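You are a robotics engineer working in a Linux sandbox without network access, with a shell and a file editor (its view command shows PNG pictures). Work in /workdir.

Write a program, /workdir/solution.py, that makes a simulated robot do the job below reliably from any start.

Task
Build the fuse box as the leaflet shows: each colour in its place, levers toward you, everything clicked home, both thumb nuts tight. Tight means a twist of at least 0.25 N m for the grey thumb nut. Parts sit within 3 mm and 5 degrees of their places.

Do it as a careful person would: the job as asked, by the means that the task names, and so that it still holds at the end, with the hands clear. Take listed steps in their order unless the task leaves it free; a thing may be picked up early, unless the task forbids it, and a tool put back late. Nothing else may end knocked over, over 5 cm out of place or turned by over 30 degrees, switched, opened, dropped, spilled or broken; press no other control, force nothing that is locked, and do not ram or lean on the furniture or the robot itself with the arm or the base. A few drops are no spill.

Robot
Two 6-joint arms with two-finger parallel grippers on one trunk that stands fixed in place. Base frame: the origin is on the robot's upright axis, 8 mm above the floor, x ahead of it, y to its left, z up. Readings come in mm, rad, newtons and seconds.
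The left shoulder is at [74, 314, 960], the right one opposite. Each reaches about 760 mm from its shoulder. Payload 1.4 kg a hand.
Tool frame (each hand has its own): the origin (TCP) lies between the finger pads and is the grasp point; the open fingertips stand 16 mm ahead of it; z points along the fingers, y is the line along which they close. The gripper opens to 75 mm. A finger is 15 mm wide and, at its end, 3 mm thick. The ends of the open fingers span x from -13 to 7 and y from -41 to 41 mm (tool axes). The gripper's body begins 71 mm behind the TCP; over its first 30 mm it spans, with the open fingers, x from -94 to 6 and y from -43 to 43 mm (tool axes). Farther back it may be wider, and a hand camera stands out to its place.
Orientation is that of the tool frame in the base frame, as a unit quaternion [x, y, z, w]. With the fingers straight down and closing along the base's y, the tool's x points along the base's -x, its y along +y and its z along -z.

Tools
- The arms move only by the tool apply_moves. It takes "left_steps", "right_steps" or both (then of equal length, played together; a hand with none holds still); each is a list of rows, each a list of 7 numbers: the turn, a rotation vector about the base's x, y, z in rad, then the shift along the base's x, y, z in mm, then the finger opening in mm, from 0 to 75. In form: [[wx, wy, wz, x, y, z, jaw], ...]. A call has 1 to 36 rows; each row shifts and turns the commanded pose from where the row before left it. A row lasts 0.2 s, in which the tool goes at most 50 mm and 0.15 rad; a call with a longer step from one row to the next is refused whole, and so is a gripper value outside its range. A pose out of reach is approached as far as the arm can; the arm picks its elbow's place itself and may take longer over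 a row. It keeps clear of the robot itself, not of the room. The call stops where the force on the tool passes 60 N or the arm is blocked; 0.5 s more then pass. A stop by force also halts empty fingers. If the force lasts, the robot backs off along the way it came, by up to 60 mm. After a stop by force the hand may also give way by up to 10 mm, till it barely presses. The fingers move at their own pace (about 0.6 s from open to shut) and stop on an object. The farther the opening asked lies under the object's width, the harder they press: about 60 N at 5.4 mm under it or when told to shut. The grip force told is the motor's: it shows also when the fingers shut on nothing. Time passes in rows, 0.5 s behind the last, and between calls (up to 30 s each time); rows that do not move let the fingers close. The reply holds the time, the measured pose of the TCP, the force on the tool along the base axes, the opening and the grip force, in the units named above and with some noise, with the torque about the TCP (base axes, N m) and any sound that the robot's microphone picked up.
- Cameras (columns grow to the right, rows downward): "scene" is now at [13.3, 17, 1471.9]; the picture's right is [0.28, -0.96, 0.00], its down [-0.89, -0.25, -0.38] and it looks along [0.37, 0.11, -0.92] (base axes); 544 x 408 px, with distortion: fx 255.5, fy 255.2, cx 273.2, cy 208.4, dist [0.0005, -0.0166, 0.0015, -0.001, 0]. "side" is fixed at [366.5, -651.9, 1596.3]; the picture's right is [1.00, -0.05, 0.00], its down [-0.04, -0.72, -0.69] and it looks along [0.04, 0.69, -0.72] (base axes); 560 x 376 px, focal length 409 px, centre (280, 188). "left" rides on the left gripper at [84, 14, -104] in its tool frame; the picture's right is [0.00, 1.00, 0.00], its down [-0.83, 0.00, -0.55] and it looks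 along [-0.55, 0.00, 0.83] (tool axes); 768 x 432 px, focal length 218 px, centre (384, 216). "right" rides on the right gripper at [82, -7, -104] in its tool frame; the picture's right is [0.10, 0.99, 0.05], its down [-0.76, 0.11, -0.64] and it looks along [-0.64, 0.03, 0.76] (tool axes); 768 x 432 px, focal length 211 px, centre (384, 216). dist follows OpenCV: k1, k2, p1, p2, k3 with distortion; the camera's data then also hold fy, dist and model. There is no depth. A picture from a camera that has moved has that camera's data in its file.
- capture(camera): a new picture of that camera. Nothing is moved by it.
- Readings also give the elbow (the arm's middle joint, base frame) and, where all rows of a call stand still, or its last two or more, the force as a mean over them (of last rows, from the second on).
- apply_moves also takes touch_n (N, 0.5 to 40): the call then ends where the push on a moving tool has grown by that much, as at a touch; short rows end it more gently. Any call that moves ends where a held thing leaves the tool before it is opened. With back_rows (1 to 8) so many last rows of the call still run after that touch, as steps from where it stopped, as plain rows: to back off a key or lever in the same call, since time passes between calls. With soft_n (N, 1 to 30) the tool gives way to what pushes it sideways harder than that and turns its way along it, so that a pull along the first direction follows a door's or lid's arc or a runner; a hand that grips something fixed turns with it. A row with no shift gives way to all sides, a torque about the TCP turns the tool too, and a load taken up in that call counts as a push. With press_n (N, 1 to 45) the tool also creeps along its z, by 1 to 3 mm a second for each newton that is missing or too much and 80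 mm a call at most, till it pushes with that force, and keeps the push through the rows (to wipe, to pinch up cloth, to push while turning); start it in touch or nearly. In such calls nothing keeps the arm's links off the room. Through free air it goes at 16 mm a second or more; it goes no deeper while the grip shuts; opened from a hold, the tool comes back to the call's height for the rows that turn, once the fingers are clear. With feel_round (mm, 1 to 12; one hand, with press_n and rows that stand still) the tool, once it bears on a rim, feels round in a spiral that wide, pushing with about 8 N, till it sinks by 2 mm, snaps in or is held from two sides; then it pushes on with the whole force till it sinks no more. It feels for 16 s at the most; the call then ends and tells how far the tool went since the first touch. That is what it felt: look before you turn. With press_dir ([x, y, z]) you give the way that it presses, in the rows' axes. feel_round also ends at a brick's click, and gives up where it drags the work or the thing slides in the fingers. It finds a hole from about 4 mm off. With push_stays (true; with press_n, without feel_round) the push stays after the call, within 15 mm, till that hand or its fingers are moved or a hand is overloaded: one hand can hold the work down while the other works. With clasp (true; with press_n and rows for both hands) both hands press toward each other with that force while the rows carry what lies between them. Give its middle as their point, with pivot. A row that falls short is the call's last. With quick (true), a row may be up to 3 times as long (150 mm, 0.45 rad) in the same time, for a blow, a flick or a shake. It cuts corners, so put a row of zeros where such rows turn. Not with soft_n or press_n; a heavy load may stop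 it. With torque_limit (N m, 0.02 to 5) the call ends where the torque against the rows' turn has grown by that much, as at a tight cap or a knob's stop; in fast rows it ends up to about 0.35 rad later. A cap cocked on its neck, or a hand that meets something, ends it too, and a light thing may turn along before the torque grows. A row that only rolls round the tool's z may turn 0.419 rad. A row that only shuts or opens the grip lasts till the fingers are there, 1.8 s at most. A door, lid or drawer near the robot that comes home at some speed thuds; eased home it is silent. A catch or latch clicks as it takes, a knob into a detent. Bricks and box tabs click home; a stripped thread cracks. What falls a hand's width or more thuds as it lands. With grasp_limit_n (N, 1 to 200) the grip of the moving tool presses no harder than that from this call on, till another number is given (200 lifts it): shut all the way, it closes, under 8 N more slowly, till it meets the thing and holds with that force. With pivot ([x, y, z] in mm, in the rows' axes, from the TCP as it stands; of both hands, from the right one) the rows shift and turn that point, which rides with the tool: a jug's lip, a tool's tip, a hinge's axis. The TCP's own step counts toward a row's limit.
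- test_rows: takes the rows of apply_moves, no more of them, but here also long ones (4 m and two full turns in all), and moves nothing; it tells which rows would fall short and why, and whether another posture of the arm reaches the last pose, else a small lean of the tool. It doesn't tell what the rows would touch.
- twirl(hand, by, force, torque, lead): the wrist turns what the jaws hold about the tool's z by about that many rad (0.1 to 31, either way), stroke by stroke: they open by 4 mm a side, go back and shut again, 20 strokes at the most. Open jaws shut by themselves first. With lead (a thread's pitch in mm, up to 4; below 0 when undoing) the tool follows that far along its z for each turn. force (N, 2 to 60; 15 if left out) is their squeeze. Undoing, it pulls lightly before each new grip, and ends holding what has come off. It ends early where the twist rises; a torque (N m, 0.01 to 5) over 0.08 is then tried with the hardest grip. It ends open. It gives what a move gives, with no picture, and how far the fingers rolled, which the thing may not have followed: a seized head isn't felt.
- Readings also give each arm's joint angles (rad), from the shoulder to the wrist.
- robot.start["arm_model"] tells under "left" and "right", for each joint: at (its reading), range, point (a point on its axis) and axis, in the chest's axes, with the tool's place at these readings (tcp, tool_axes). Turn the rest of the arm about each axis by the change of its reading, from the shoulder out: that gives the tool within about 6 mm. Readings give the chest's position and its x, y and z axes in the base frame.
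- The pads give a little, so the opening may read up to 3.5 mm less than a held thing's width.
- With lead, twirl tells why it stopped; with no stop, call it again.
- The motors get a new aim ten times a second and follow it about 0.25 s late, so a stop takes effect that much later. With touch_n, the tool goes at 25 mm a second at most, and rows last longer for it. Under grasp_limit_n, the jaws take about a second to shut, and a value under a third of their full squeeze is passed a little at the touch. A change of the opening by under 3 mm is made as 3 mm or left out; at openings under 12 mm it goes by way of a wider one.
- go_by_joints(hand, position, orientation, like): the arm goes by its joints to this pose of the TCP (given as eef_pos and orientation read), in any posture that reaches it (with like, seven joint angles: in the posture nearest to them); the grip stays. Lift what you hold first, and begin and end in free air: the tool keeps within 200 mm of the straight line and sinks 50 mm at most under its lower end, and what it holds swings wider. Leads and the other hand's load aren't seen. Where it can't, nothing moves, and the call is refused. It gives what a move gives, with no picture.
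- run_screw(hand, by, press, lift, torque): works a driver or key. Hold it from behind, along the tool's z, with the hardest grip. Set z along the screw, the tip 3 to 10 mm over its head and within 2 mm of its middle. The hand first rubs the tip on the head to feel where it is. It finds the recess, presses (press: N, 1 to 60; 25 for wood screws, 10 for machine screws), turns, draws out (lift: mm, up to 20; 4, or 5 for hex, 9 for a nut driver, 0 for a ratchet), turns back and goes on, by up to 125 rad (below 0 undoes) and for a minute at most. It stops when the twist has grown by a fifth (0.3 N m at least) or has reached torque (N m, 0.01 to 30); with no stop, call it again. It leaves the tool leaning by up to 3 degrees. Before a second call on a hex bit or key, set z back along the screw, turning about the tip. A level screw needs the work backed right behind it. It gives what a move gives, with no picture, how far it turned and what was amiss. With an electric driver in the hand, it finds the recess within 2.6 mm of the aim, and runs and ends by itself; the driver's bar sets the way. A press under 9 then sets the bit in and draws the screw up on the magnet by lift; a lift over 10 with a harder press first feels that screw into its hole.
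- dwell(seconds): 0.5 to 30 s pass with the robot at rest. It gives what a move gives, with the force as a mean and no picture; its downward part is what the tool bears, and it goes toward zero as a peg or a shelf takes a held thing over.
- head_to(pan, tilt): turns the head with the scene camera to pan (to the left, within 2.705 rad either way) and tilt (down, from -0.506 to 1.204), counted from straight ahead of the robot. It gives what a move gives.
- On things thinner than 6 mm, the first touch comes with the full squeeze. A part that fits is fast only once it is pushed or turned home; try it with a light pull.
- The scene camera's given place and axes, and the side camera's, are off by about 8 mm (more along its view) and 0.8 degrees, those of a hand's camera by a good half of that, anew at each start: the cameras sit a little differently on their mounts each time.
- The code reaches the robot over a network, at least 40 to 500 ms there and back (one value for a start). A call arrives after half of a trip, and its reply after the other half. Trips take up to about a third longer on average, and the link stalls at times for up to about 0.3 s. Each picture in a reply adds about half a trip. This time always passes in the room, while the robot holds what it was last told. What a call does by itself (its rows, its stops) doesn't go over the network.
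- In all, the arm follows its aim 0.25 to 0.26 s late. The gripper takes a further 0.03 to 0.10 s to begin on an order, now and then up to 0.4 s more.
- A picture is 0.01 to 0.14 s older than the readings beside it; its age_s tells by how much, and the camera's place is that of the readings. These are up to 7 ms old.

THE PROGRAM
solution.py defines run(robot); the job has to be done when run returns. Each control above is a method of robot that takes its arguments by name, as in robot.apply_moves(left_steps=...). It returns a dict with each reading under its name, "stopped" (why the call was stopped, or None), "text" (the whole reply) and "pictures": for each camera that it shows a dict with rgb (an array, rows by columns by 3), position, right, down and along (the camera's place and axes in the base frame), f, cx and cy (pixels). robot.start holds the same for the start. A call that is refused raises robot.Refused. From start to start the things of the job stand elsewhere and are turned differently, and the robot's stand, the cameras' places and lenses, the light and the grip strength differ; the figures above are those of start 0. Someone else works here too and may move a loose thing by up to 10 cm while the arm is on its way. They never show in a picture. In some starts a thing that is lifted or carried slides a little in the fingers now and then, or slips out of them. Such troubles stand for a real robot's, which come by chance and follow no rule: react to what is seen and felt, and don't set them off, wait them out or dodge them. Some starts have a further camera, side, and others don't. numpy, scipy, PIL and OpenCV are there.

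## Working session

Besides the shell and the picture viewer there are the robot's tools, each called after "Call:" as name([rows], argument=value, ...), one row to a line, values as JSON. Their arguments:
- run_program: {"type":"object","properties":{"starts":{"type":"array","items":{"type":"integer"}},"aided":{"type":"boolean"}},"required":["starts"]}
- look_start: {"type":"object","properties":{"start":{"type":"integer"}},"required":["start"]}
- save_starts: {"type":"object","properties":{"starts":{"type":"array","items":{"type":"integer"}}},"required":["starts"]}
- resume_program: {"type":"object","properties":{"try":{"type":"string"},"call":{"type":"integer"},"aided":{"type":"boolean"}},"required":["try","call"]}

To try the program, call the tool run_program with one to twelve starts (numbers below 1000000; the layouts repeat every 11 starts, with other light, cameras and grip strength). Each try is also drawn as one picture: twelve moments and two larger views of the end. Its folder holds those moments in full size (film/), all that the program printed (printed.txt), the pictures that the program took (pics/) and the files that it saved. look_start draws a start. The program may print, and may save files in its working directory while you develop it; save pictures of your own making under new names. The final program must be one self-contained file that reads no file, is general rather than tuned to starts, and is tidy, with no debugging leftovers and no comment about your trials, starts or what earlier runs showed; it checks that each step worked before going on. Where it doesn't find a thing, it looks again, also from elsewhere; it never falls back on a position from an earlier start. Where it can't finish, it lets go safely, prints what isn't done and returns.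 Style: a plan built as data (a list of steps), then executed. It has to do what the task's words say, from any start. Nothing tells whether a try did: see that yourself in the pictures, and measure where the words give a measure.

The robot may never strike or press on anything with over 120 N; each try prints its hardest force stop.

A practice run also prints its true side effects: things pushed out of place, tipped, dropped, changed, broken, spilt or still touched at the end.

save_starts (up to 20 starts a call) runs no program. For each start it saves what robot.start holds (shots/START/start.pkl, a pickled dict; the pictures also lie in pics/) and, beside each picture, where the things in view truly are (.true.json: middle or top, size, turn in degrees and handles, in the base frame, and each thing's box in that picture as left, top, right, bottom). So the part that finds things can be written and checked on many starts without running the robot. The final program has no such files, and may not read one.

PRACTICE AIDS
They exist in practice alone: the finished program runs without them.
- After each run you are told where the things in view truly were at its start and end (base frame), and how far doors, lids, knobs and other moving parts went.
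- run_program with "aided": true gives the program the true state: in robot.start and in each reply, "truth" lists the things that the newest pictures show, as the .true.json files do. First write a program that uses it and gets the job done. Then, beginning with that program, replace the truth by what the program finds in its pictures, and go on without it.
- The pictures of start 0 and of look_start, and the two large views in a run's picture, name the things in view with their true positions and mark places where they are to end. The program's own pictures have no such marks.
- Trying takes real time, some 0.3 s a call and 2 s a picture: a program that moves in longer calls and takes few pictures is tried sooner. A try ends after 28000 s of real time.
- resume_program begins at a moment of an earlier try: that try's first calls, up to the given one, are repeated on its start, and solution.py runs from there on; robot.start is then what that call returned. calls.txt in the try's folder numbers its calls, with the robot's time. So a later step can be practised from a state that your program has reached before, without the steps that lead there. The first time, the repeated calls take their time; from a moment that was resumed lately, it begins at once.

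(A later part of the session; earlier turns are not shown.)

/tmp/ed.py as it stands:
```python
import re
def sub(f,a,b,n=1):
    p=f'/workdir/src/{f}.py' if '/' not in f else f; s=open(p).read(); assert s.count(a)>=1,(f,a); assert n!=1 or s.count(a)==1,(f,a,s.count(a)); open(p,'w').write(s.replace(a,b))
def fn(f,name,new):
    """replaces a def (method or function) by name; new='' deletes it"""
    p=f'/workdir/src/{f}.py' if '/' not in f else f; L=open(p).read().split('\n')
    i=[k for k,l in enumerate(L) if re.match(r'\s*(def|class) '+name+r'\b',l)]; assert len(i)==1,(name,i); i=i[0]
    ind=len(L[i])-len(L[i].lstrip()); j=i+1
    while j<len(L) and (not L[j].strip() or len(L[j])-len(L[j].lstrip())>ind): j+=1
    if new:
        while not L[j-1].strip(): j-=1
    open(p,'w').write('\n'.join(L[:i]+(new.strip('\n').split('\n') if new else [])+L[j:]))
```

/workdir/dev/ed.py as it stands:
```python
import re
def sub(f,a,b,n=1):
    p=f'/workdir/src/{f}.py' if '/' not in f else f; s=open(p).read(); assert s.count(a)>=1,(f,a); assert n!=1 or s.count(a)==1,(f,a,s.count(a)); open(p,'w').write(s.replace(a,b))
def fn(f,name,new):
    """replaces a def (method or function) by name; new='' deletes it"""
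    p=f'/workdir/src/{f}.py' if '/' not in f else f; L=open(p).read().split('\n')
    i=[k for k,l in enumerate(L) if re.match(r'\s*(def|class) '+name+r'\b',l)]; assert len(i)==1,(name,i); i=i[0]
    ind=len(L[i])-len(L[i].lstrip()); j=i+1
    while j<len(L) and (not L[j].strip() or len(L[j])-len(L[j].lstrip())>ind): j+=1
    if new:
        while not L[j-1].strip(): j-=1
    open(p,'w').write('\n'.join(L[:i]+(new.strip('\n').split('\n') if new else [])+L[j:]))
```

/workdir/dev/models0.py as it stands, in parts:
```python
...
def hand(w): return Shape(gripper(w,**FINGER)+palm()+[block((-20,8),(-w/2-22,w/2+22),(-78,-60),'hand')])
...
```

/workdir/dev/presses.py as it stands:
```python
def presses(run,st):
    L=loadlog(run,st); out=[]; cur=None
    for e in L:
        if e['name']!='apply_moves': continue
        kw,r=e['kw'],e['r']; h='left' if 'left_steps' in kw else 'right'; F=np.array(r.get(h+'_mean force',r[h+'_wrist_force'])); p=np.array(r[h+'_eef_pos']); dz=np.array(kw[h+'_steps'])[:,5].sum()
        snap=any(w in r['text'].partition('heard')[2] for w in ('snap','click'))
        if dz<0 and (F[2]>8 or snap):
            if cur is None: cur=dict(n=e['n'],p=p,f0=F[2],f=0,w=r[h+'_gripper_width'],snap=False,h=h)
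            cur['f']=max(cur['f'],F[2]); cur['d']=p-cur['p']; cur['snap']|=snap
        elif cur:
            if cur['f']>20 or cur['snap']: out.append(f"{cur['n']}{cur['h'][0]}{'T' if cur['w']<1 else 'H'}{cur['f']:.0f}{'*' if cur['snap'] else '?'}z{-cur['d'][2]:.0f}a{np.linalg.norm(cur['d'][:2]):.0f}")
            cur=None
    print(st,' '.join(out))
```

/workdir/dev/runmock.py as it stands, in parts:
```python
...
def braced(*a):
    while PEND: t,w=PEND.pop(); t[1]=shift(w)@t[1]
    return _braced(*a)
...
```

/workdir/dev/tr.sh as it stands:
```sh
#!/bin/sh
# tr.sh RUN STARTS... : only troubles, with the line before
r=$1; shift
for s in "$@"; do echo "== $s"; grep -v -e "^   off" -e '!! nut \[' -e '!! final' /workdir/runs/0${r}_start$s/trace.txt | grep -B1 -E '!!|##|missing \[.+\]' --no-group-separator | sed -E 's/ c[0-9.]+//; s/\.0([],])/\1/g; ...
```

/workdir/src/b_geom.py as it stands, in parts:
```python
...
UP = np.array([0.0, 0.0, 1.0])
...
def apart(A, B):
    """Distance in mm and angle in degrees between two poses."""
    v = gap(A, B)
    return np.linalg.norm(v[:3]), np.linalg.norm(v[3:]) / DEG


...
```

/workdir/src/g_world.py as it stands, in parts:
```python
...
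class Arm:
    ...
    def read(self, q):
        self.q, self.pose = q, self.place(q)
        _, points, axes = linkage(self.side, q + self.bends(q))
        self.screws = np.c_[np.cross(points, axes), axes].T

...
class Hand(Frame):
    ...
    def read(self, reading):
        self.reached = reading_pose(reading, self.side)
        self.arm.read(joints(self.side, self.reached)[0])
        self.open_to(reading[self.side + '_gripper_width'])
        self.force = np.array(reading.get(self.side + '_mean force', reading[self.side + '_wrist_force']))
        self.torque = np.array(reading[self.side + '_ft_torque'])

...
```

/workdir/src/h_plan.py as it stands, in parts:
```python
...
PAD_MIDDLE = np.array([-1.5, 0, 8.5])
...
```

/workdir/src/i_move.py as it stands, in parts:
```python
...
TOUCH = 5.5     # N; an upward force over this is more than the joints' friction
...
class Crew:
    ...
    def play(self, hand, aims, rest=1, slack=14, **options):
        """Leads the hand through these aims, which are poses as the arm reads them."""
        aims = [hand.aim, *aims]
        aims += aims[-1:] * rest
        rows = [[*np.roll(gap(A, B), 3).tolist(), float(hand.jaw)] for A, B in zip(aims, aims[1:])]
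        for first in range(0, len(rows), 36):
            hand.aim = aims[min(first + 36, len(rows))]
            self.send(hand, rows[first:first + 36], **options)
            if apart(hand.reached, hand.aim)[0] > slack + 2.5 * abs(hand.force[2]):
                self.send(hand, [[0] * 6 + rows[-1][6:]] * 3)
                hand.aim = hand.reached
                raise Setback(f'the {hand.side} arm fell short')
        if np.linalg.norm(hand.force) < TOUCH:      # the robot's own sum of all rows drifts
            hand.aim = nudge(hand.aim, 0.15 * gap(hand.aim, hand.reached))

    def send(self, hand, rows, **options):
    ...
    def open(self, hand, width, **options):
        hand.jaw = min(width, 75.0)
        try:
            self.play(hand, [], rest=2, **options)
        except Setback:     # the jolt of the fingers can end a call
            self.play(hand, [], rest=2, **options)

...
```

```bash
cd /workdir && grep -v -e 'fit c0.0' /tmp/m1.txt | cut -c1-110
```

```text
grommet pick c3.3 r at[0,0,12] yy z[-0.5,0.0,-0.9] sk0 lean30
grommet pick c3.3 r at[-3,0,8] yy z[0.5,0.0,-0.9] sk0 lean30
earth bar pick c20.5 r at[26,0,7] yz z[0.0,1.0,0.0] sk0 lean0
earth bar hand_over c0.0 l at[-29,0,10] yy z[0.3,0.0,-1.0] sk0.0 lean49
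earth bar fit c2.6
switch drag c22.5 l from[-400.0,168.0,14.0] by[-60.0,0.0,0.0] at[19.0,3.0,25.0] lean40
switch: no way to bring it is found
switch drag c21.5 l from[-460.0,168.0,6.0] by[0.0,-60.0,0.0] at[19.0,12.0,31.0] lean40
switch pick c12.4 l at[15,0,58] yy z[-0.7,0.0,0.7] sk0 lean45
switch lay c0.0 [314.0,-206.0]
switch pick c3.1 r at[0,0,57] yy z[-0.8,0.0,-0.6] sk0 lean38
red pick c10.6 l at[8,0,61] yy z[0.7,0.0,-0.7] sk0 lean46
blue pick c2.9 r at[8,0,52] yy z[-0.5,0.0,-0.9] sk0 lean30
yellow pick c9.9 l at[0,0,52] yy z[0.3,0.0,-1.0] sk0 lean15
yellow lay c0.0 [310.0,0.0]
yellow pick c2.7 r at[8,0,52] yy z[-0.5,0.0,-0.9] sk0 lean30
blue pick c9.9 l at[0,0,52] yy z[0.0,0.0,-1.0] sk0 lean1
blue lay c0.0 [310.0,0.0]
blue pick c2.6 r at[8,0,52] yy z[-0.5,0.0,-0.9] sk0 lean30
red pick c10.5 l at[0,0,51] yx z[0.0,-0.5,-0.9] sk0 lean30
red lay c0.0 [310.0,0.0]
red pick c2.4 r at[6,0,52] yy z[-0.3,0.0,-1.0] sk0 lean15
yellow pick c9.6 l at[0,0,52] yy z[0.0,0.0,-1.0] sk0 lean0
yellow lay c0.0 [310.0,0.0]
yellow pick c2.3 r at[6,0,52] yy z[-0.3,0.0,-1.0] sk0 lean15
blue pick c9.5 l at[0,0,52] yy z[-0.3,0.0,-1.0] sk0 lean15
blue lay c0.0 [310.0,0.0]
blue pick c2.2 r at[6,0,52] yy z[-0.3,0.0,-1.0] sk0 lean15
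green pick c11.1 l at[-1,0,52] yy z[0.7,0.0,-0.7] sk0 lean45
green lay c0.0 [310.0,-240.0]
green pick c2.1 r at[6,0,52] yy z[-0.3,0.0,-1.0] sk0 lean15
orange pick c10.1 l at[0,0,51] yx z[0.0,-0.5,-0.9] sk0 lean30
orange lay c0.0 [310.0,0.0]
orange pick c2.0 r at[6,0,52] yy z[-0.3,0.0,-1.0] sk0 lean15
brown busbar pick c9.7 r at[-68,0,9] yy z[0.3,0.0,-1.0] sk-20 lean13
nut pick c5.0 l at[-3,0,11] yy z[0.7,0.0,-0.7] sk0 lean44
nut lay c3.4 [349.0,218.0]
blue busbar drag c20.4 r from[20.0,157.0,0.0] by[-130.0,0.0,0.0] at[30.0,6.0,7.0] lean39
blue busbar drag c18.1 l from[-110.0,157.0,0.0] by[-120.0,0.0,0.0] at[-63.0,5.0,3.0] lean36
blue busbar drag c16.1 l from[-230.0,157.0,0.0] by[0.0,-160.0,0.0] at[-5.0,5.0,1.0] lean36
blue busbar pick c22.5 l at[-68,4,2] yz z[-0.0,-1.0,0.0] sk0 lean0
blue busbar hand_over c0.0 r at[23,0,7] yy z[0.0,0.0,-1.0] sk0.0 lean66
blue busbar fit c1.9
nut drag c29.5 l from[-240.0,191.0,6.0] by[0.0,-60.0,0.0] at[-13.0,-5.0,19.0] lean48
cover pick c16.2 r at[111,-28,51] yx z[0.0,-0.5,-0.9] sk0 lean30
cover lay c0.0 [310.0,0.0]
cover pick c5.1 r at[111,-12,49] yx z[0.0,-0.0,-1.0] sk0 lean0
strip pick c2.2 r at[0,0,9] yy z[0.0,0.0,-1.0] sk0 lean0
nut pick c2.9 l at[0,0,11] yy z[-0.6,0.0,-0.8] sk0 lean22
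nut pick c11.3 l at[0,0,11] yy z[0.6,0.0,-0.8] sk0 lean40
nut lay c0.0 [350.0,0.0]
nut pick c2.3 r at[0,0,11] yy z[0.1,0.0,-1.0] sk0 lean4
start 26_36 calls 947 pics 385 time 244
grommet pick c2.2 r at[0,0,12] yy z[-0.3,0.0,-1.0] sk0 lean15
grommet pick c1.8 r at[0,0,12] yy z[-0.3,0.0,-1.0] sk0 lean13
earth bar pick c1.1 r at[0,0,7] yy z[0.0,0.0,-1.0] sk0 lean2
switch pick c9.7 l at[0,0,51] yy z[-0.7,0.0,-0.7] sk0 lean45
switch lay c0.0 [310.0,240.0]
switch pick c1.8 l at[0,0,51] yy z[0.3,0.0,-1.0] sk0 lean15
red pick c3.5 r at[7,0,51] yy z[-0.5,0.0,-0.9] sk0 lean28
blue pick c2.6 r at[7,0,51] yy z[-0.5,0.0,-0.9] sk0 lean30
yellow pick c9.6 r at[5,0,60] yy z[-0.9,0.0,-0.5] sk0 lean59
blue pick c3.1 r at[5,0,51] yy z[-0.7,0.0,-0.7] sk0 lean44
red pick c10.4 l at[0,0,50] yx z[0.0,-0.5,-0.9] sk0 lean30
red lay c0.0 [310.0,60.0]
red pick c2.3 r at[6,0,51] yy z[-0.3,0.0,-1.0] sk0 lean15
yellow pick c9.4 l at[0,0,51] yy z[0.0,0.0,-1.0] sk0 lean0
yellow lay c0.0 [310.0,60.0]
yellow pick c2.2 r at[6,0,51] yy z[-0.3,0.0,-1.0] sk0 lean15
blue pick c9.9 l at[0,0,51] yy z[-0.3,0.0,-1.0] sk0 lean15
blue lay c0.0 [310.0,60.0]
blue pick c2.1 r at[6,0,51] yy z[-0.3,0.0,-1.0] sk0 lean15
green pick c10.2 l at[0,-13,50] yx z[0.0,0.3,-1.0] sk0 lean15
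green lay c0.0 [310.0,60.0]
green pick c2.1 r at[6,0,51] yy z[-0.3,0.0,-1.0] sk0 lean15
orange pick c10.1 l at[0,0,50] yx z[0.0,-0.5,-0.9] sk0 lean30
orange lay c0.0 [310.0,60.0]
orange pick c2.0 r at[6,0,51] yy z[-0.3,0.0,-1.0] sk0 lean15
nut pick c2.8 l at[0,0,11] yy z[0.6,0.0,-0.8] sk0 lean40
nut lay c3.2 [349.0,219.0]
brown busbar drag c19.2 l from[-59.0,147.0,0.0] by[-200.0,-0.0,0.0] at[-62.0,-6.0,7.0] lean38
brown busbar drag c15.5 l from[-259.0,147.0,-0.0] by[-0.0,-120.0,0.0] at[-4.0,-5.0,10.0] lean32
brown busbar pick c21.9 l at[-50,4,2] yz z[-0.0,-1.0,0.0] sk0 lean0
brown busbar hand_over c0.0 r at[22,0,7] yy z[0.0,0.0,-1.0] sk0.0 lean66
brown busbar fit c0.9
blue busbar drag c24.6 r from[-18.0,216.0,-8.0] by[-130.0,-0.0,0.0] at[-66.0,-4.0,5.0] lean38
blue busbar drag c22.3 l from[-148.0,216.0,-8.0] by[-200.0,-0.0,0.0] at[72.0,-6.0,4.0] lean53
blue busbar drag c18.9 l from[-348.0,216.0,-8.0] by[-140.0,-0.0,0.0] at[-35.0,-5.0,4.0] lean49
blue busbar drag c16.6 l from[-488.0,216.0,-8.0] by[-0.0,-180.0,0.0] at[-16.0,-5.0,3.0] lean49
blue busbar pick c21.5 l at[-67,-4,2] yz z[0.0,1.0,0.0] sk0 lean0
blue busbar hand_over c0.0 r at[0,0,10] yy z[-0.3,0.0,-1.0] sk0.0 lean69
blue busbar fit c0.4
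cover pick c21.1 r at[-109,-12,50] yx z[0.0,-0.3,-1.0] sk0 lean15
cover lay c0.0 [290.0,-60.0]
cover pick c7.3 r at[109,-12,49] yx z[0.0,-0.3,-1.0] sk0 lean15
strip pick c1.8 r at[0,0,9] yy z[0.0,0.0,-1.0] sk0 lean0
nut pick c3.1 l at[0,0,11] yy z[0.5,0.0,-0.8] sk0 lean32
nut pick c15.2 l at[0,0,18] yy z[0.7,0.0,-0.7] sk0 lean48
nut lay c0.0 [290.0,-220.0]
nut pick c2.0 r at[0,0,11] yy z[0.0,0.0,-1.0] sk0 lean0
start 26_38 calls 845 pics 363 time 253
```

```bash
cd /workdir && for f in runs/02[2-6]_start*/trace.txt; do grep -v -e '\] !! nut \[' -e '\] !! final' $f | grep -A3 'grommet pick.* yx ' | grep -v '^--' | cut -c1-110 | sed "s|^|$(basename $(dirname $f)) |"; done | head -90
```

```text
025_start37 [42] grommet pick c5.8 l at[0,0,18] yx z[0.0,0.5,-0.9] sk0 lean30
025_start37 [56] grommet fit c0.0
025_start37    off [0.1,-0.8,1.2] [0.3,0.6,-0.2] sup 0.64 base [-0.1,0.2,0.2] [-0.1,0.1,-0.0]
025_start37 [80] grommet pick c8.5 r at[0,0,19] yx z[0.0,0.7,-0.7] sk0 lean44
025_start37 [93] grommet fit c0.0
025_start37    off [0.4,-1.2,0.7] [0.5,-0.3,0.0] sup 0.57 base [-0.2,0.1,0.2] [-0.2,0.1,-0.0]
025_start37 [115] earth bar pick c1.8 r at[0,0,9] yy z[-0.3,0.0,-1.0] sk0 lean15
025_start43 [42] grommet pick c5.5 l at[0,0,19] yx z[0.0,0.5,-0.9] sk0 lean42
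025_start43 [58] grommet fit c0.0
025_start43    off [-0.3,-0.1,0.9] [0.0,-0.1,0.1] sup 0.65 base [-0.0,0.0,0.1] [-0.2,0.0,0.0]
025_start43 [83] grommet pick c5.9 r at[0,0,19] yx z[0.0,-0.5,-0.9] sk0 lean31
025_start43 [95] grommet fit c0.0
025_start43    off [-0.4,-0.8,0.8] [-0.1,0.1,-0.2] sup 0.61 base [-0.1,0.2,0.2] [-0.2,0.0,-0.0]
025_start43 [120] earth bar pick c1.6 r at[0,0,9] yy z[-0.3,0.0,-1.0] sk0 lean15
026_start39 [54] grommet pick c10.7 l at[0,0,17] yx z[0.0,-0.7,-0.7] sk0 lean44
026_start39 [78] grommet fit c0.0
026_start39 [254] grommet lay c3.0 [293.0,208.0]
026_start39 [257] !! grommet: the grommet has slid in the fingers
026_start39 [337] grommet pick c9.0 l at[0,0,19] yx z[0.0,0.7,-0.7] sk0 lean33
026_start39 [351] grommet lay c14.4 [330.0,0.0]
026_start39 [360] grommet pick c6.2 l at[0,0,19] yx z[0.0,-0.5,-0.9] sk0 lean27
026_start39 [372] !! grommet: the fingers shut to 0.0 mm, not 35.4 mm
026_start39 [381] grommet pick c9.3 l at[0,0,19] yx z[0.0,0.5,-0.9] sk0 lean31
026_start39 [393] grommet fit c0.0
026_start39    off [0.5,-0.5,0.8] [0.7,-0.3,0.0] sup 0.61 base [-0.6,3.7,0.3] [-0.3,0.0,-1.2]
026_start39 [425] earth bar pick c2.3 r at[0,0,9] yy z[-0.3,0.0,-1.0] sk0 lean15
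```

```bash
cd /workdir && dev/tr.sh 26 34 36 52 2>&1 | cut -c1-200 | head -70; sed -n 1,200p dev/lib.py | cut -c1-220 | grep -n "^def " 
```

```text
== 34
[97] grommet lay [310,0]
[99] !! grommet has slid in the fingers
[307] earth bar lay [311,179]
[318] !! earth bar does not go into its place
[318] earth bar pick l at[0,0,7] yy z[0,0,-1] sk0 lean6
[320] !! earth bar is not where it was
[361] switch pick l at[-16,0,57] yy z[0.9,0,0.5] sk0 lean30
[365] !! switch is not where it was
[911] orange fit
[952] !! no way to bring it is found
[1002] brown busbar pick l at[-53,-4,2] yz z[0,1,0] sk0 lean0
[1004] !! brown busbar is not where it was
[1109] nut pick l at[0,0,16] yy z[0.4,0,-0.9] sk0 lean24
[1137] !! fingers do not get round the nut
[1171] cover lay [430,460]
[1173] !! cover has slid in the fingers
[1469] nut fit
## calls 1619 cpu 248
== 36
[205] switch pick r at[0,0,57] yy z[-0.8,0,-0.6] sk0 lean38
[208] !! switch is not where it was
[330] blue fit
[364] !! blue has slid in the fingers
[765] green pick l at[-1,0,52] yy z[0.7,0,-0.7] sk0 lean45
[768] !! green is not where it was
[949] nut pick l at[3,0,11] yy z[-0.7,0,-0.7] sk0 lean44
[974] !! fingers do not get round the nut
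[974] nut pick l at[-5,0,11] yy z[0.7,0,-0.7] sk0 lean48
[998] !! fingers do not get round the nut
[1119] nut pick r at[0,0,11] yy z[0,0,-1] sk0 lean0
[1121] !! nut is another way round
[1121] nut pick r at[0,0,11] yy z[1,0,-0.2] sk0 lean3
[1125] !! nut is another way round
[1125] nut pick r at[0,0,11] yy z[0,0,-1] sk0 lean0
[1127] !! nut is another way round
[1127] nut pick r at[0,0,11] yy z[1,0,-0.2] sk0 lean3
[1131] !! nut is another way round
[1131] nut pick l at[0,0,11] yy z[0,0,-1] sk0 lean0
[1134] !! nut is another way round
[1134] nut pick l at[0,0,11] yy z[1,0,-0.1] sk0 lean4
[1136] !! nut is not where it was
[1220] strip fit
[1245] !! no way to bring it is found
[1452] nut pick l at[-5,0,11] yy z[0.7,0,-0.7] sk0 lean48
[1477] !! fingers do not get round the nut
[1477] !! no way to bring it is found
[1485] nut pick l at[5,0,11] yy z[-0.7,0,-0.7] sk0 lean48
[1509] !! fingers do not get round the nut
[1509] !! no way to bring it is found
[1554] !! it is not in sight
[1576] !! stopped in row 9 (left hand): the held thing left the tool
[1597] nut lay [350,0]
[1599] !! nut has slid in the fingers
[1609] nut pick r at[0,0,11] yy z[0.2,0,-1] sk0 lean26
[1613] !! nut is not where it was
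[1637] nut fit
## calls 1776 cpu 315
== 52
[993] nut pick l at[0,0,12] yy z[-0.5,0,-0.8] sk0 lean32
[996] !! nut is not where it was
[1018] nut fit
[1056] !! right arm fell short
[1149] !! stopped in row 14 (left hand): the held thing left the tool
## calls 1188 cpu 144
5:def rundir(run,start=None): return glob.glob(f'/workdir/runs/{run:03d}_start'+('*' if start is None else str(start)))[0]
6:def overlay(v,E,s=2,win=None,Ms=None):
13:def loadlog(run,start=None):
17:def decode(p): return dict(p,rgb=cv2.imdecode(p['rgb'],1)[:,:,::-1].copy())
18:def logviews(run,st,flipped=False):
28:def load9(st):
36:def fmt(T): return f"{T[:3,3].round(1).tolist()} {np.degrees(rotvec(T)).round(1).tolist()}"
37:def ck(run,st,n): return load_state(open(glob.glob(rundir(run,st)+f'/ck{n:04d}_*')[0],'rb').read())
38:def extra_text(r):
40:def calls(L,a,b,name=None):
52:def eview(e):
57:def kshape(k,s): return Shape(KINDS[k].solids,s)
58:def eitems(e):
61:def show(L,ns,name='a',win=(234,20,534,220),s=2,mode='side',cols=None):
74:def moves(L,name,tol=1.6):
81:def sounds(L): print([(e['n'],extra_text(e['r'])[:60]) for e in L if extra_text(e['r'])])
82:def tcalls(L,a,b,name,ref=None):
105:def crops(items,name='a',size=300,cols=4,mode='side',margin=10):
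115:def near(L,kind,d=200):
119:def cap(L,n): return min((e for e in L if 'things' in e),key=lambda e:abs(e['n']-n+.1))
120:def resid(L,start):
132:def at(L,ns,point=None,r=60,size=240,cols=5,name='a',model=False,items=None):
142:def caps(L,a,b): return [e['n'] for e in L if 'things' in e and a<=e['n']<=b]
144:def restore(F,e):
154:def relook(run,st,a,b,F=None,out=None):
```

```bash
cd /workdir && grep -v -e '\] !! nut \[' -e '\] !! final' runs/026_start34/trace.txt | cut -c1-130 | sed -n 1,28p; grep -v -e '\] !! nut \[' -e '\] !! final' runs/026_start34/trace.txt | cut -c1-130 | grep -A40 '^\[1109\]'; ./q "
L=loadlog(26,52); calls(L,1046,1060)" | cut -c1-200
```

```text
missing [] scale 1.023
[42] grommet pick c3.3 l at[0,0,15] yy z[0.5,0.0,-0.9] sk0 lean30
[58] grommet fit c0.0
   off [-1.1,-1.1,-0.5] [-0.2,1.0,0.9] sup 0.57 base [0.1,0.1,-0.1] [-0.1,-0.0,-0.0]
[81] grommet pick c10.3 r at[10,0,15] yy z[-0.7,0.0,-0.7] sk0 lean46
[97] grommet lay c0.0 [310.0,0.0]
[99] !! grommet: the grommet has slid in the fingers
[99] grommet lay c3.5 [290.0,199.0]
[108] grommet pick c1.2 l at[0,0,8] yy z[-0.3,0.0,-1.0] sk0 lean12
[119] grommet fit c0.0
   off [0.4,-1.0,-0.3] [-0.5,-0.8,1.2] sup 0.40 base [0.5,0.3,-0.1] [-0.1,-0.0,-0.0]
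[141] earth bar pick c1.3 l at[0,0,7] yy z[0.0,0.0,-1.0] sk0 lean0
[152] earth bar fit c0.0
[307] earth bar lay c4.9 [311.0,179.0]
[318] !! earth bar: the earth bar does not go into its place
[318] earth bar pick c1.1 l at[0,0,7] yy z[0.0,0.0,-1.0] sk0 lean6
[320] !! earth bar: the earth bar is not where it was
[328] earth bar pick c3.1 l at[0,0,10] yy z[-0.5,0.0,-0.9] sk0 lean30
[339] earth bar fit c0.0
   off [-1.0,-0.2,1.7] [-0.4,0.3,-0.3] sup 0.30 base [0.4,0.6,0.1] [-0.0,-0.1,0.0]
[361] switch pick c14.2 l at[-16,0,57] yy z[0.9,0.0,0.5] sk0 lean30
[365] !! switch: the switch is not where it was
[373] switch pick c17.7 l at[16,0,57] yy z[-0.9,0.0,0.5] sk0 lean30
[390] switch lay c0.0 [287.0,8.0]
[402] switch pick c9.1 r at[1,0,55] yy z[-0.8,0.0,-0.6] sk0 lean38
[418] switch lay c0.0 [290.0,200.0]
[435] switch pick c1.1 l at[0,0,55] yy z[0.0,0.0,-1.0] sk0 lean1
[448] switch fit c0.0
[1109] nut pick c5.3 l at[0,0,16] yy z[0.4,0.0,-0.9] sk0 lean24
[1137] !! cover: the fingers do not get round the nut
[1137] nut pick c5.8 l at[0,0,12] yy z[0.3,0.0,-0.9] sk0 lean20
[1150] nut lay c3.2 [290.0,199.0]
[1161] cover pick c16.6 l at[117,-12,54] yx z[0.0,-0.7,-0.7] sk0 lean45
[1171] cover lay c0.0 [430.0,460.0]
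[1173] !! cover: the cover has slid in the fingers
[1173] cover lay c11.5 [430.0,460.0]
[1185] cover pick c5.0 l at[117,-12,51] yx z[0.0,-0.0,-1.0] sk0 lean0
[1199] cover fit c0.0
   off [-0.3,-0.3,0.2] [0.2,0.1,-0.0] sup 0.57 base [-0.6,2.9,0.2] [-0.2,0.0,0.2]
[1234] strip pick c7.0 l at[-60,0,12] yy z[-0.5,0.0,-0.9] sk0 lean30
[1249] strip fit c0.0
   off [0.1,0.3,0.1] [-1.0,-0.1,-0.0] sup 0.54 base [-1.2,3.1,0.2] [-0.2,0.0,0.2]
[1298] nut pick c1.9 l at[0,0,12] yy z[-0.1,0.0,-1.0] sk0 lean4
[1310] nut fit c0.0
   off [0.2,-0.6,5.6] [0.4,1.0,0.6] sup 0.49 base [-1.1,3.6,0.2] [-0.2,0.0,0.1]
[1455] nut pick c3.3 l at[0,0,12] yy z[0.3,0.0,-0.9] sk0 lean20
[1469] nut fit c0.0
   off [0.6,0.1,6.0] [-2.2,1.3,1.1] sup 0.52 base [-4.4,5.8,-0.1] [-0.3,-0.0,0.5]
## calls 1619 cpu 248
1046 r 2 [-0.5, 0.3, -0.4]  -> [380.3, 263.6, 844.2] F [-2, -3, 0] w 0.0 
1047 r 4 [0.0, 0.1, -10.9]  -> [380.7, 264.2, 836.1] F [-1, -4, 3] w 0.0 
1048 r 5 [0.0, 0.0, -4.0]  -> [382.1, 265.6, 835.6] F [-2, -6, 4] w 0.0 
1049 r 5 [0.0, 0.0, -4.0]  -> [383.0, 266.0, 834.9] F [-2, -3, 3] w 0.0 
1050 r 5 [0.0, 0.0, -4.0]  -> [383.9, 266.8, 834.4] F [-2, -4, 5] w 0.0 
1051 r 5 [0.0, 0.0, -4.0]  -> [384.3, 268.8, 834.0] F [-2, -5, 6] w 0.0 
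1052 r 6 [-4.5, -6.7, -18.1]  -> [384.7, 268.4, 831.9] F [-2, -5, 10] w 0.0 
1053 r 6 [-5.1, -7.2, -17.7]  -> [385.2, 267.8, 828.9] F [-2, -3, 12] w 0.0 
1054 r 3 [0.0, 0.0, 0.0]  -> [385.2, 267.8, 828.9] F [-2, -2, 11] w 0.0 
1055 r 4 [-4.9, -3.3, -9.9]  -> [384.9, 268.6, 827.5] F [-2, -2, 14] w 0.0 
1056 r 2 [0.0, 0.0, 0.0]  -> [384.8, 268.7, 827.7] F [-4, -6, 15] w 0.0 
1057 r 13 [14.0, -149.7, 23.0]  -> [394.3, 108.1, 827.8] F [-4, -2, 16] w 0.0 
1058 cap r  base 0.47
1059 r 3 [0.0, 0.0, -7.0]  -> [397.0, 109.0, 826.5] F [-7, -2, 17] w 0.0 
1060 l 19 [283.4, -399.9, -98.3]  -> [532.1, 119.8, 873.8] F [-6, 2, -1] w 36.8 
```

```bash
cd /workdir && cat src/e_arm.py | sed -n 55,90p; grep -l "fell short" runs/0[12]*/trace.txt | while read f; do echo $f $(grep "fell short" $f | cut -d' ' -f1 | tr '\n' ' '); done; ./q "
L=loadlog(26,52)
for e in L:
    if e['n'] in (1053,): print(e['r']['text'])
"
```

```text
    T = np.zeros(out.shape[:-1] + (4, 4))
    T[..., :3, :3], T[..., 3, 3] = np.stack([x, np.cross(z, x), z], -1), 1
    T[..., :3, 3] = wrist - T[..., :3, :3] @ WRIST
    points = np.stack([ROOT[side] + 0 * out, shoulder, elbow, fore, wrist, wrist], -2)
    return T, points, np.stack([UP + 0 * out, across, across, across, hinge, z], -2)


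def torques(side, q):
    """About the torque of the arm's own weight on each joint, in N m."""
    T, points, axes = linkage(side, q)
    masses = [(1.2, 1, points[1:3].mean(0)), (0.9, 2, points[2:4].mean(0)), (0.5, 3, points[3:5].mean(0)),
              (0.75, 5, apply(T, [-40, 0, -105]))]
    return sum(dot(axes, np.cross(centre - points, -UP)) * kg * 0.00981 * (np.arange(6) <= last)
               for kg, last, centre in masses)


def leverage(side, q, point):
    """The torque on each joint (N m) for 1 N along each axis, at a point of the tool."""
    T, points, axes = linkage(side, q)
    return np.cross(axes, apply(T, point) - points) / 1000


def flexed(side, q, force, point):
    """Where a point of the tool is when a force acts on it."""
    return apply(linkage(side, q + FLEX * (leverage(side, q, point) @ force))[0], point)


def braced(side, aim, force, point):
    """The aim with which the arm stays where it is under a force at a point of the tool."""
    q = joints(side, shift(-0.3 * force * UP) @ aim)[0]
    return linkage(side, np.clip(q - GIVE * (leverage(side, q, point) @ force), LOWEST + 0.01, HIGHEST - 0.01))[0]
runs/017_start1/trace.txt [151]
runs/019_start23/trace.txt [1225] [1272]
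runs/019_start24/trace.txt [610] [1353] [1495] [1550] [1583]
runs/019_start25/trace.txt [317] [804] [827]
runs/019_start28/trace.txt [586] [772] [1288]
runs/019_start29/trace.txt [1326] [1353]
runs/019_start31/trace.txt [648] [1567]
runs/025_start33/trace.txt [1300]
runs/025_start43/trace.txt [642] [644]
runs/026_start52/trace.txt [1056]
clock: 1990.0
left_eef_pos: [247.3, 522.6, 973.1]
left_orientation: [-0.46, 0.888, 0.006, 0.012]
left_wrist_force: [-0.4, 1.1, 0.8]
left_mean force: [0.64, 0.5, -0.24]
left_ft_torque: [0.02, 0.04, 0.0]
left_gripper_width: 33.9
left_grasp_force: 0.1
left_joint angles: [-0.881, 0.213, 0.0, 1.613, 1.288, 1.573, 0.075]
left_elbow: [107.8, 357.9, 1218.0]
right_eef_pos: [385.2, 267.8, 828.9]
right_orientation: [0.642, -0.499, 0.016, -0.582]
right_wrist_force: [-2.9, -3.8, 12.0]
right_mean force: [-2.5, -3.17, 11.84]
right_ft_torque: [0.04, -0.14, -0.08]
right_gripper_width: 0.0
right_grasp_force: 41.6
right_joint angles: [1.168, 1.058, 0.0, 1.429, -0.576, 1.838, -0.843]
right_elbow: [157.8, -70.0, 1090.1]
right joints allow a turn about the tool's z of: [2.793, -1.222]
chest position: [-0.4, -0.0, 959.8]
chest axes: [[1.0, 0.0, 0.0002], [0.0, 1.0, 0.0001], [-0.0002, -0.0001, 1.0]]
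head pan, tilt: [0.368, 1.028]
```

```bash
cd /workdir && ./q "
L=loadlog(26,52); calls(L,1060,1066); calls(L,1140,1175)" | cut -c1-200
```

```text
1060 l 19 [283.4, -399.9, -98.3]  -> [532.1, 119.8, 873.8] F [-6, 2, -1] w 36.8 
1061 cap l  base 0.51
1062 l 2 [1.5, 2.7, -9.5]  -> [533.6, 122.1, 863.6] F [-11, 4, -1] w 36.8 
1063 l 4 [0.6, -0.7, -19.3]  -> [533.8, 121.8, 846.3] F [2, -1, 1] w 36.8 
1064 cap l  base 0.48
1065 l 2 [0.0, 0.0, 0.0] {'grasp_limit_n': 18} -> [533.8, 122.3, 843.8] F [-3, 1, 0] w 25.5 
1066 l 26 [-5.9, 4.6, -0.2]  -> [527.5, 125.9, 844.0] F [3, 0, 0] w 25.2 
1140 l 2 [0.0, 0.0, 0.0] {'grasp_limit_n': 18} -> [536.9, 124.9, 846.4] F [-1, 0, 0] w 25.5 
1141 l 26 [-6.6, 3.5, -0.2]  -> [529.9, 127.5, 845.4] F [-3, 1, 0] w 25.2 
1142 l 2 [0.0, 0.0, 0.0]  -> [530.1, 127.5, 845.6] F [-5, 2, 0] w 35.3 
1143 l 25 [6.7, -3.4, -0.1]  -> [536.6, 125.0, 844.3] F [4, -1, 1] w 35.3 
1144 cap l  base 0.51
1145 l 2 [0.0, 0.0, 0.0] {'grasp_limit_n': 18} -> [536.9, 125.0, 844.8] F [-2, 1, 0] w 25.2 
1146 l 26 [-6.6, 3.5, 0.2]  -> [549.1, 113.1, 847.6] F [0, 0, 0] w 0.0 stopped in row 14 (left hand): the held thing left the tool; the commanded pose is now the measured one
1147 l 2 [0.0, 0.0, 0.0]  -> [546.6, 114.3, 846.2] F [7, -3, 0] w 36.0 
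1148 r 5 [-7.7, 3.5, 1.1]  -> [395.0, 114.5, 833.8] F [1, 3, -1] w 0.0 
1149 r 31 [-152.9, -633.1, 135.0]  -> [238.7, -520.5, 961.5] F [0, 0, -2] w 0.0 
1150 l 16 [-14.0, 9.1, 21.4]  -> [532.9, 123.9, 867.9] F [3, -1, 0] w 36.0 
1151 cap l  base 0.54
1152 l 2 [1.4, -3.7, -4.4]  -> [533.5, 120.7, 864.4] F [-8, 5, -1] w 36.0 
1153 l 4 [-1.7, 1.1, -19.4]  -> [531.1, 121.7, 844.0] F [4, -3, 0] w 36.0 
1154 cap l  base 0.53
1155 l 2 [3.0, -1.4, 1.1]  -> [535.6, 119.5, 846.8] F [-6, 2, -1] w 36.0 
1156 l 2 [0.0, 0.0, 0.0] {'grasp_limit_n': 18} -> [534.3, 119.4, 844.6] F [-3, 2, 0] w 25.5 
1157 l 24 [-6.5, 12.7, -1.4]  -> [530.5, 137.7, 843.4] F [-5, 2, 0] w 25.5 
1158 l 2 [0.0, 0.0, 0.0]  -> [529.5, 135.6, 844.6] F [-4, 1, 1] w 35.3 
1159 l 23 [4.5, -12.8, 0.8]  -> [532.9, 119.8, 846.3] F [-5, 3, 0] w 35.3 
1160 cap l  base 0.50
1161 l 2 [0.0, 0.0, 0.0] {'grasp_limit_n': 18} -> [534.4, 121.3, 846.1] F [-2, 1, 0] w 25.5 
1162 l 24 [-4.5, 11.4, -0.9]  -> [530.0, 131.7, 845.0] F [-8, 1, 0] w 25.5 
1163 l 2 [0.0, 0.0, 0.0]  -> [530.0, 131.7, 844.2] F [1, -1, 0] w 35.7 
1164 l 23 [4.3, -12.0, 0.7]  -> [534.1, 118.9, 845.0] F [-7, 4, -1] w 35.7 
1165 cap l  base 0.55
1166 l 2 [0.0, 0.0, 0.0] {'grasp_limit_n': 18} -> [533.9, 119.3, 845.1] F [-1, 1, 0] w 25.5 
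1167 l 24 [-4.1, 12.1, -0.8]  -> [530.2, 131.7, 844.3] F [1, -1, 1] w 25.5 
1168 l 2 [0.0, 0.0, 0.0]  -> [529.4, 131.9, 844.3] F [2, -1, 0] w 35.7 
1169 l 23 [4.2, -12.1, 0.6]  -> [532.9, 119.6, 845.7] F [3, -2, 0] w 35.7 
1170 cap l  base 0.57
1171 l 2 [0.0, 0.0, 0.0] {'grasp_limit_n': 200} -> [533.8, 118.9, 845.1] F [7, -4, 1] w 25.2 
1172 l 3 [-0.1, 0.0, -0.2]  -> [533.8, 119.2, 845.0] F [7, -4, 1] w 25.2 
1173 l 3 [-0.2, -0.1, 0.1]  -> [533.7, 119.3, 845.0] F [5, -3, 1] w 25.2 
1174 l 3 [-0.3, -0.0, 0.1]  -> [533.7, 119.5, 844.9] F [-3, 1, 0] w 25.2 
1175 l 3 [-0.3, -0.0, 0.1]  -> [533.6, 119.6, 845.0] F [-1, 0, 0] w 25.2 
```

```bash
cd /workdir && ./q "
L=loadlog(25,43); calls(L,638,650); L=loadlog(25,33); calls(L,1292,1306)" | cut -c1-200
```

```text
638 l 5 [-8.1, -5.9, -4.1]  -> [485.0, -46.8, 782.7] F [0, -5, 22] w 43.4 
639 l 3 [0.0, 0.0, 0.0]  -> [484.8, -46.9, 782.7] F [3, -7, 23] w 43.2 
640 l 9 [18.2, 10.5, 49.9]  -> [468.0, 2.4, 802.0] F [1, -4, -2] w 43.2 
641 l 3 [0.0, 0.0, 0.0]  -> [468.0, 2.5, 802.0] F [1, -4, -2] w 43.2 
642 l 10 [26.7, -37.7, 111.6]  -> [490.5, -21.0, 915.7] F [-2, 1, 0] w 43.2 
643 l 3 [0.0, 0.0, 0.0]  -> [490.5, -21.0, 915.7] F [-1, 1, 0] w 43.2 
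644 l 5 [4.2, -14.2, -2.1]  -> [493.1, -34.8, 911.8] F [0, 0, 0] w 43.2 
645 cap l  | blue [51.6, -8.9, 84.3] [-0.2, 0.0, 0.2] 211 0.01 base 0.03
646 l 2 [0.6, 0.2, 0.1]  -> [494.5, -35.2, 912.7] F [-5, 3, -2] w 43.2 
647 l 2 [-0.5, 0.8, -0.9]  -> [493.5, -34.3, 910.3] F [4, -3, 0] w 43.2 
648 l 2 [0.4, -0.0, 1.3]  -> [495.2, -34.0, 913.0] F [-6, 3, -2] w 43.2 
649 l 2 [1.4, -1.9, -4.7]  -> [495.8, -35.5, 909.0] F [-5, 4, -2] w 43.2 
650 l 2 [0.8, -0.6, -1.1]  -> [497.0, -36.9, 906.8] F [-5, 4, -1] w 43.2 
1292 l 14 [262.7, -211.8, -116.6]  -> [496.0, 293.2, 859.4] F [-2, -1, 0] w 34.1 hardest press of base, trunk or arm so far: 55 N
1293 cap l  base 0.00
1294 cap l  base 0.00
1295 r 4 [0.2, 9.7, 12.5]  -> [429.2, 53.5, 820.3] F [-7, -5, 6] w 0.0 hardest press of base, trunk or arm so far: 55 N
1296 r 24 [-204.1, -555.9, 159.6]  -> [226.7, -505.1, 972.4] F [0, -1, 0] w 0.0 hardest press of base, trunk or arm so far: 55 N
1297 l 17 [63.2, 160.0, -78.0]  -> [506.2, 302.6, 856.2] F [4, 3, 8] w 35.9 hardest press of base, trunk or arm so far: 55 N | stopped in row 15 (left hand): the arm was blocked (hand on something out
1298 l 16 [56.4, 154.1, -72.7]  -> [566.9, 440.2, 783.7] F [-2, -1, 0] w 36.1 hardest press of base, trunk or arm so far: 55 N
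1299 l 3 [0.0, 0.0, 0.0]  -> [567.0, 440.2, 783.8] F [-1, -1, 1] w 36.1 hardest press of base, trunk or arm so far: 55 N
1300 l 21 [-7.2, 16.0, -5.8]  -> [555.8, 457.7, 777.4] F [-1, 1, 1] w 36.1 hardest press of base, trunk or arm so far: 55 N
1301 cap l  base 0.63
1302 l 17 [61.6, -46.9, 21.6]  -> [617.6, 410.8, 799.4] F [-4, 0, 1] w 15.2 hardest press of base, trunk or arm so far: 55 N
1303 cap l  base 0.53
1304 l 17 [-61.3, 46.7, -20.9]  -> [556.3, 457.8, 776.8] F [2, 0, -1] w 35.2 hardest press of base, trunk or arm so far: 55 N
1305 cap l  base 0.67
1306 l 2 [1.9, 0.4, -3.6]  -> [557.6, 458.1, 774.9] F [-2, -2, 0] w 35.2 hardest press of base, trunk or arm so far: 55 N
```

```bash
cd /workdir && python3 - <<'E'
exec(open('dev/ed.py').read())
sub('i_move',"""            if apart(hand.reached, hand.aim)[0] > slack + 2.5 * abs(hand.force[2]):
                self.send(hand, [[0] * 6 + rows[-1][6:]] * 3)
                hand.aim = hand.reached
""","""            loaded = braced(hand.side, hand.reached, hand.force[2] * UP, PAD_MIDDLE)
            if apart(hand.reached, hand.aim)[0] > slack + max(2.5 * abs(hand.force[2]), 1.3 * apart(hand.reached, loaded)[0]):
                self.send(hand, [[0] * 6 + rows[-1][6:]] * 3)
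                hand.aim = loaded if hand.force[2] > TOUCH else hand.reached
""")
E
sed -n 82,104p dev/lib.py | cut -c1-260; ./q "
L=loadlog(26,34); tcalls(L,150,200,'earth bar')" | cut -c1-200
```

```text
def tcalls(L,a,b,name,ref=None):
    """compact calls; truth of the nearest `name` to the held part, in the frame of the truth `ref`=(name, kit xyz of its centre)"""
    out=[]; R=None
    for e in L:
        r=e['r']; kw=e['kw']
        if ref and 'things' in e:
            for t in r.get('truth',[]):
                if ref[0] in t['name']: B=e['things'][1][1]; R=pose(B[:3,:3],np.array(t['centre'])-B[:3,:3]@(np.array(ref[1])*e['scale']))
        if not a<=e['n']<=b: continue
        if e['name']=='capture':
            s=f"\n{e['n']} cap{kw['camera'][0]}"
            if 'things' in e:
                B=inv(e['things'][1][1]); H=[(k,T,n,u) for k,T,n,u,h in e['things'] if h]
                for k,T,n,u in H:
                    c=apply(T,kshape(k,e['scale']).middle); s+=f" est{apply(B,c).round(1).tolist()}{np.degrees(rotvec(B@T)).round(1).tolist()} {n}/{u:.2f}"
                    tt=[t for t in r.get('truth',[]) if name in t['name']]
                    if tt:
                        t=min(tt,key=lambda t:np.linalg.norm(t['centre']-c)); s+=f" true{(apply(inv(R),t['centre']) if R is not None else np.array(t['centre'])).round(1).tolist()} y{t['yaw']:.0f} t{t['tilt']}"
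                s+=f" b{e['things'][1][3]:.2f}"
            out.append(s.replace(', ',',')); continue
        h=kw.get('hand') or ('left' if 'left_steps' in kw else 'right'); rows=np.array(kw.get(h+'_steps',[[0]*7]),float)
        out.append(f" | {rows[:,3:6].sum(0).round().astype(int).tolist()}F{np.round(r.get(h+'_mean force',r[h+'_wrist_force'])).astype(int).tolist()}".replace(', ',',')+(f" w{r[h+'_gripper_width']}" if abs(rows[:,:6]).max()<1e-9 else '')+extra_text(r)[:70])
    print(''.join(out))
 | [0,0,16]F[0,-1,-2]
151 capl est[201.6,-75.2,15.7][-0.2,-0.8,-5.2] 325/0.20 true[416.0,7.0,760.0] y-85 t0 b0.59 | [-22,200,26]F[4,-1,-2]
153 capl est[-0.2,-62.7,47.4][-0.4,-0.0,0.2] 321/0.20 true[394.0,209.0,793.0] y-80 t1 b0.45 | [0,0,-8]F[0,0,1] | [11,624,-99]F[0,1,2]
156 capr est[-0.2,-62.9,39.7][0.2,0.2,0.1] 131/0.29 true[394.0,209.0,784.0] y-80 t1 b0.50
157 capl est[-1.0,-62.6,40.3][0.0,0.5,0.2] 322/0.22 true[394.0,209.0,784.0] y-80 t1 b0.44 | [0,-1,-3]F[-2,2,0]
159 capr est[0.6,-62.5,36.3][0.3,0.0,0.2] 134/0.29 true[395.0,208.0,780.0] y-80 t0 b0.49
160 capl est[0.4,-62.4,36.3][0.1,0.0,0.1] 328/0.20 true[395.0,208.0,780.0] y-80 t0 b0.44 | [0,0,-4]F[-2,2,7] | [0,0,0]F[2,0,9]
163 capr est[0.3,-62.2,35.3][0.4,0.1,0.0] 132/0.29 true[395.0,207.0,780.0] y-80 t1 b0.49
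164 capl est[0.8,-61.7,35.8][0.3,0.1,-0.2] 324/0.21 true[395.0,207.0,780.0] y-80 t1 b0.44 | [0,0,7]F[0,0,-2]
166 capl est[0.8,-62.1,36.8][-0.0,0.1,-0.3] 324/0.20 true[395.0,207.0,781.0] y-80 t0 b0.46 | [1,-2,-3]F[-1,0,2]
168 capr est[0.9,-62.0,36.1][0.1,-0.2,-0.3] 136/0.30 true[395.0,207.0,781.0] y-80 t0 b0.49
169 capl est[1.2,-62.1,36.2][0.1,-0.2,-0.3] 328/0.20 true[395.0,207.0,781.0] y-80 t0 b0.46 | [0,1,0]F[2,-1,-2]
171 capr est[0.5,-62.9,36.6][0.3,-0.2,-0.3] 141/0.27 true[394.0,207.0,781.0] y-80 t0 b0.50
172 capl est[0.8,-62.9,36.7][0.1,-0.2,-0.3] 326/0.20 true[394.0,207.0,781.0] y-80 t0 b0.46 | [0,1,0]F[-2,2,0] | [0,1,0]F[3,-1,-2] | [1,1,0]F[-2,1,0] | [0,0,-4]F[-3,0,3] | [0,0,-4]F[-4,2,11] | [0,0,0]F
179 capr est[0.2,-62.8,34.4][0.1,-0.9,0.1] 131/0.28 true[395.0,207.0,779.0] y-80 t1 b0.50
180 capl est[-0.0,-62.3,35.1][-0.1,-0.7,0.0] 323/0.21 true[395.0,207.0,779.0] y-80 t1 b0.43 | [0,0,7]F[2,0,-2]
182 capl est[-0.6,-62.3,36.5][-0.5,-0.2,-0.0] 324/0.21 true[395.0,207.0,779.0] y-80 t1 b0.45 | [0,0,-1]F[-1,0,2]
184 capr est[-0.3,-62.5,35.9][-0.2,-0.4,0.0] 130/0.27 true[395.0,207.0,779.0] y-80 t1 b0.50
185 capl est[-0.5,-62.3,36.1][-0.4,-0.2,-0.0] 323/0.21 true[395.0,207.0,779.0] y-80 t1 b0.45 | [0,-1,0]F[0,2,-1]
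187 capr est[0.7,-62.1,36.1][0.0,-0.5,-0.1] 135/0.26 true[396.0,207.0,780.0] y-80 t1 b0.51
188 capl est[0.2,-61.6,36.3][-0.2,-0.4,-0.0] 325/0.20 true[396.0,207.0,780.0] y-80 t1 b0.45 | [0,-1,0]F[-3,2,0] | [-1,0,-1]F[0,0,-1] | [0,0,-4]F[0,0,4] | [0,0,-4]F[-2,1,12] | [0,0,0]F[3,-1,10]
194 capr est[0.9,-63.5,34.4][0.6,-0.8,0.5] 132/0.23 true[395.0,206.0,779.0] y-80 t1 b0.49
195 capl est[1.0,-62.8,34.8][0.3,-0.9,0.2] 325/0.21 true[395.0,206.0,779.0] y-80 t1 b0.43 | [0,0,8]F[2,0,-2]
197 capl est[0.2,-64.2,38.4][-0.1,-0.7,0.2] 322/0.19 true[393.0,206.0,782.0] y-80 t1 b0.46 | [-2,-2,2]F[2,3,-1]
199 capr est[0.6,-64.6,37.6][0.2,-1.0,0.2] 136/0.26 true[393.0,206.0,782.0] y-80 t1 b0.50
200 capl est[0.7,-64.2,37.6][0.1,-1.0,0.1] 320/0.19 true[393.0,206.0,782.0] y-80 t1 b0.44
```

```bash
cd /workdir && sed -n 105,143p dev/lib.py | cut -c1-240; ./q "
L=loadlog(26,34)
crops([(cap(L,n),'earth bar') for n in (143,151,156,157,163,164,330,341)],size=260,cols=2)" | cut -c1-200
```

```text
def crops(items,name='a',size=300,cols=4,mode='side',margin=10):
    """items: (entry, kind[, index]) -> real|model crops around that thing"""
    ims=[]
    for e,kind in items:
        v=eview(e); C=[T for k,T,*_ in e['things'] if k==kind]; T=min(C,key=lambda T:np.linalg.norm(T[:3,3]-apply(v.pose,[0,-30,150])))
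        lo,hi=v.window([(kshape(kind,e['scale']),T)],margin); c=(lo+hi)//2; r=min(max(hi-lo)//2,214); c=np.clip(c,r,v.size-r); lo,hi=c-r,c+r
        up=lambda a:np.ascontiguousarray(cv2.resize(np.clip(a,0,255).astype(np.uint8),(size,size),interpolation=cv2.INTER_CUBIC)[::-1,::-1])
        im=up(v.rgb[lo[1]:hi[1],lo[0]:hi[0]]); cv2.putText(im,str(e['n']),(3,14),0,.5,(255,0,0),1); ims.append(im)
        if mode=='side': ims.append(up(Drawing(v,eitems(e),(lo,hi),fine=3).rgb))
    sheet(ims,cols,name)
def near(L,kind,d=200):
    return [(e['n'],round(np.linalg.norm(T[:3,3]-e['cam'][:3,3])),round(float(u),2),(h or '-')[0]) for e in L if 'things' in e for k,T,n,u,h in e['things'] if k==kind and n>20 and np.linalg.norm(T[:3,3]-e['cam'][:3,3])<d]
exec(open('/workdir/dev/tune.py').read())
exec(open('/workdir/dev/det.py').read())
def cap(L,n): return min((e for e in L if 'things' in e),key=lambda e:abs(e['n']-n+.1))
def resid(L,start):
    """reading minus integrated command, per call"""
    out=[]; aim={}
    for e in L:
        r,kw=e['r'],e['kw']
        if not aim: aim={h:reading_pose(start or r,h) for h in SIDES}
        if e['name']!='apply_moves': continue
        h='left' if 'left_steps' in kw else 'right'
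        for row in kw[h+'_steps']: aim[h]=nudge(aim[h],np.roll(row[:6],3))
        T=reading_pose(r,h); out.append((e['n'],h,gap(aim[h],T),np.array(r.get(h+'_mean force',r[h+'_wrist_force'])),extra_text(r)))
        if r['stopped']: aim[h]=T
    return out
def at(L,ns,point=None,r=60,size=240,cols=5,name='a',model=False,items=None):
    """crops round a base-frame point (or the tool) in several captures; r in mm"""
    ims=[]
    for LL,n,p in items or [(L,n,point) for n in ns]:
        e=cap(LL,n); v=eview(e); p=apply(e['hands'][e['kw']['camera']][0],[0,0,15]) if p is None else np.array(p,float)
        c=v.project(p).astype(int); k=int(min(r*v.f/max(apply(inv(v.pose),p)[2],30),200)); c=np.clip(c,k,v.size-k); lo,hi=c-k,c+k
        up=lambda a:np.ascontiguousarray(cv2.resize(np.clip(a,0,255).astype(np.uint8),(size,size),interpolation=cv2.INTER_CUBIC)[::-1,::-1])
        im=up(v.rgb[lo[1]:hi[1],lo[0]:hi[0]]); cv2.putText(im,str(e['n']),(3,14),0,.5,(255,0,0),1); ims.append(im)
        if model: ims.append(up(Drawing(v,eitems(e),(lo,hi),fine=3).rgb))
    sheet(ims,cols,name)
def caps(L,a,b): return [e['n'] for e in L if 'things' in e and a<=e['n']<=b]
exec(open('/workdir/dev/presses.py').read())
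```

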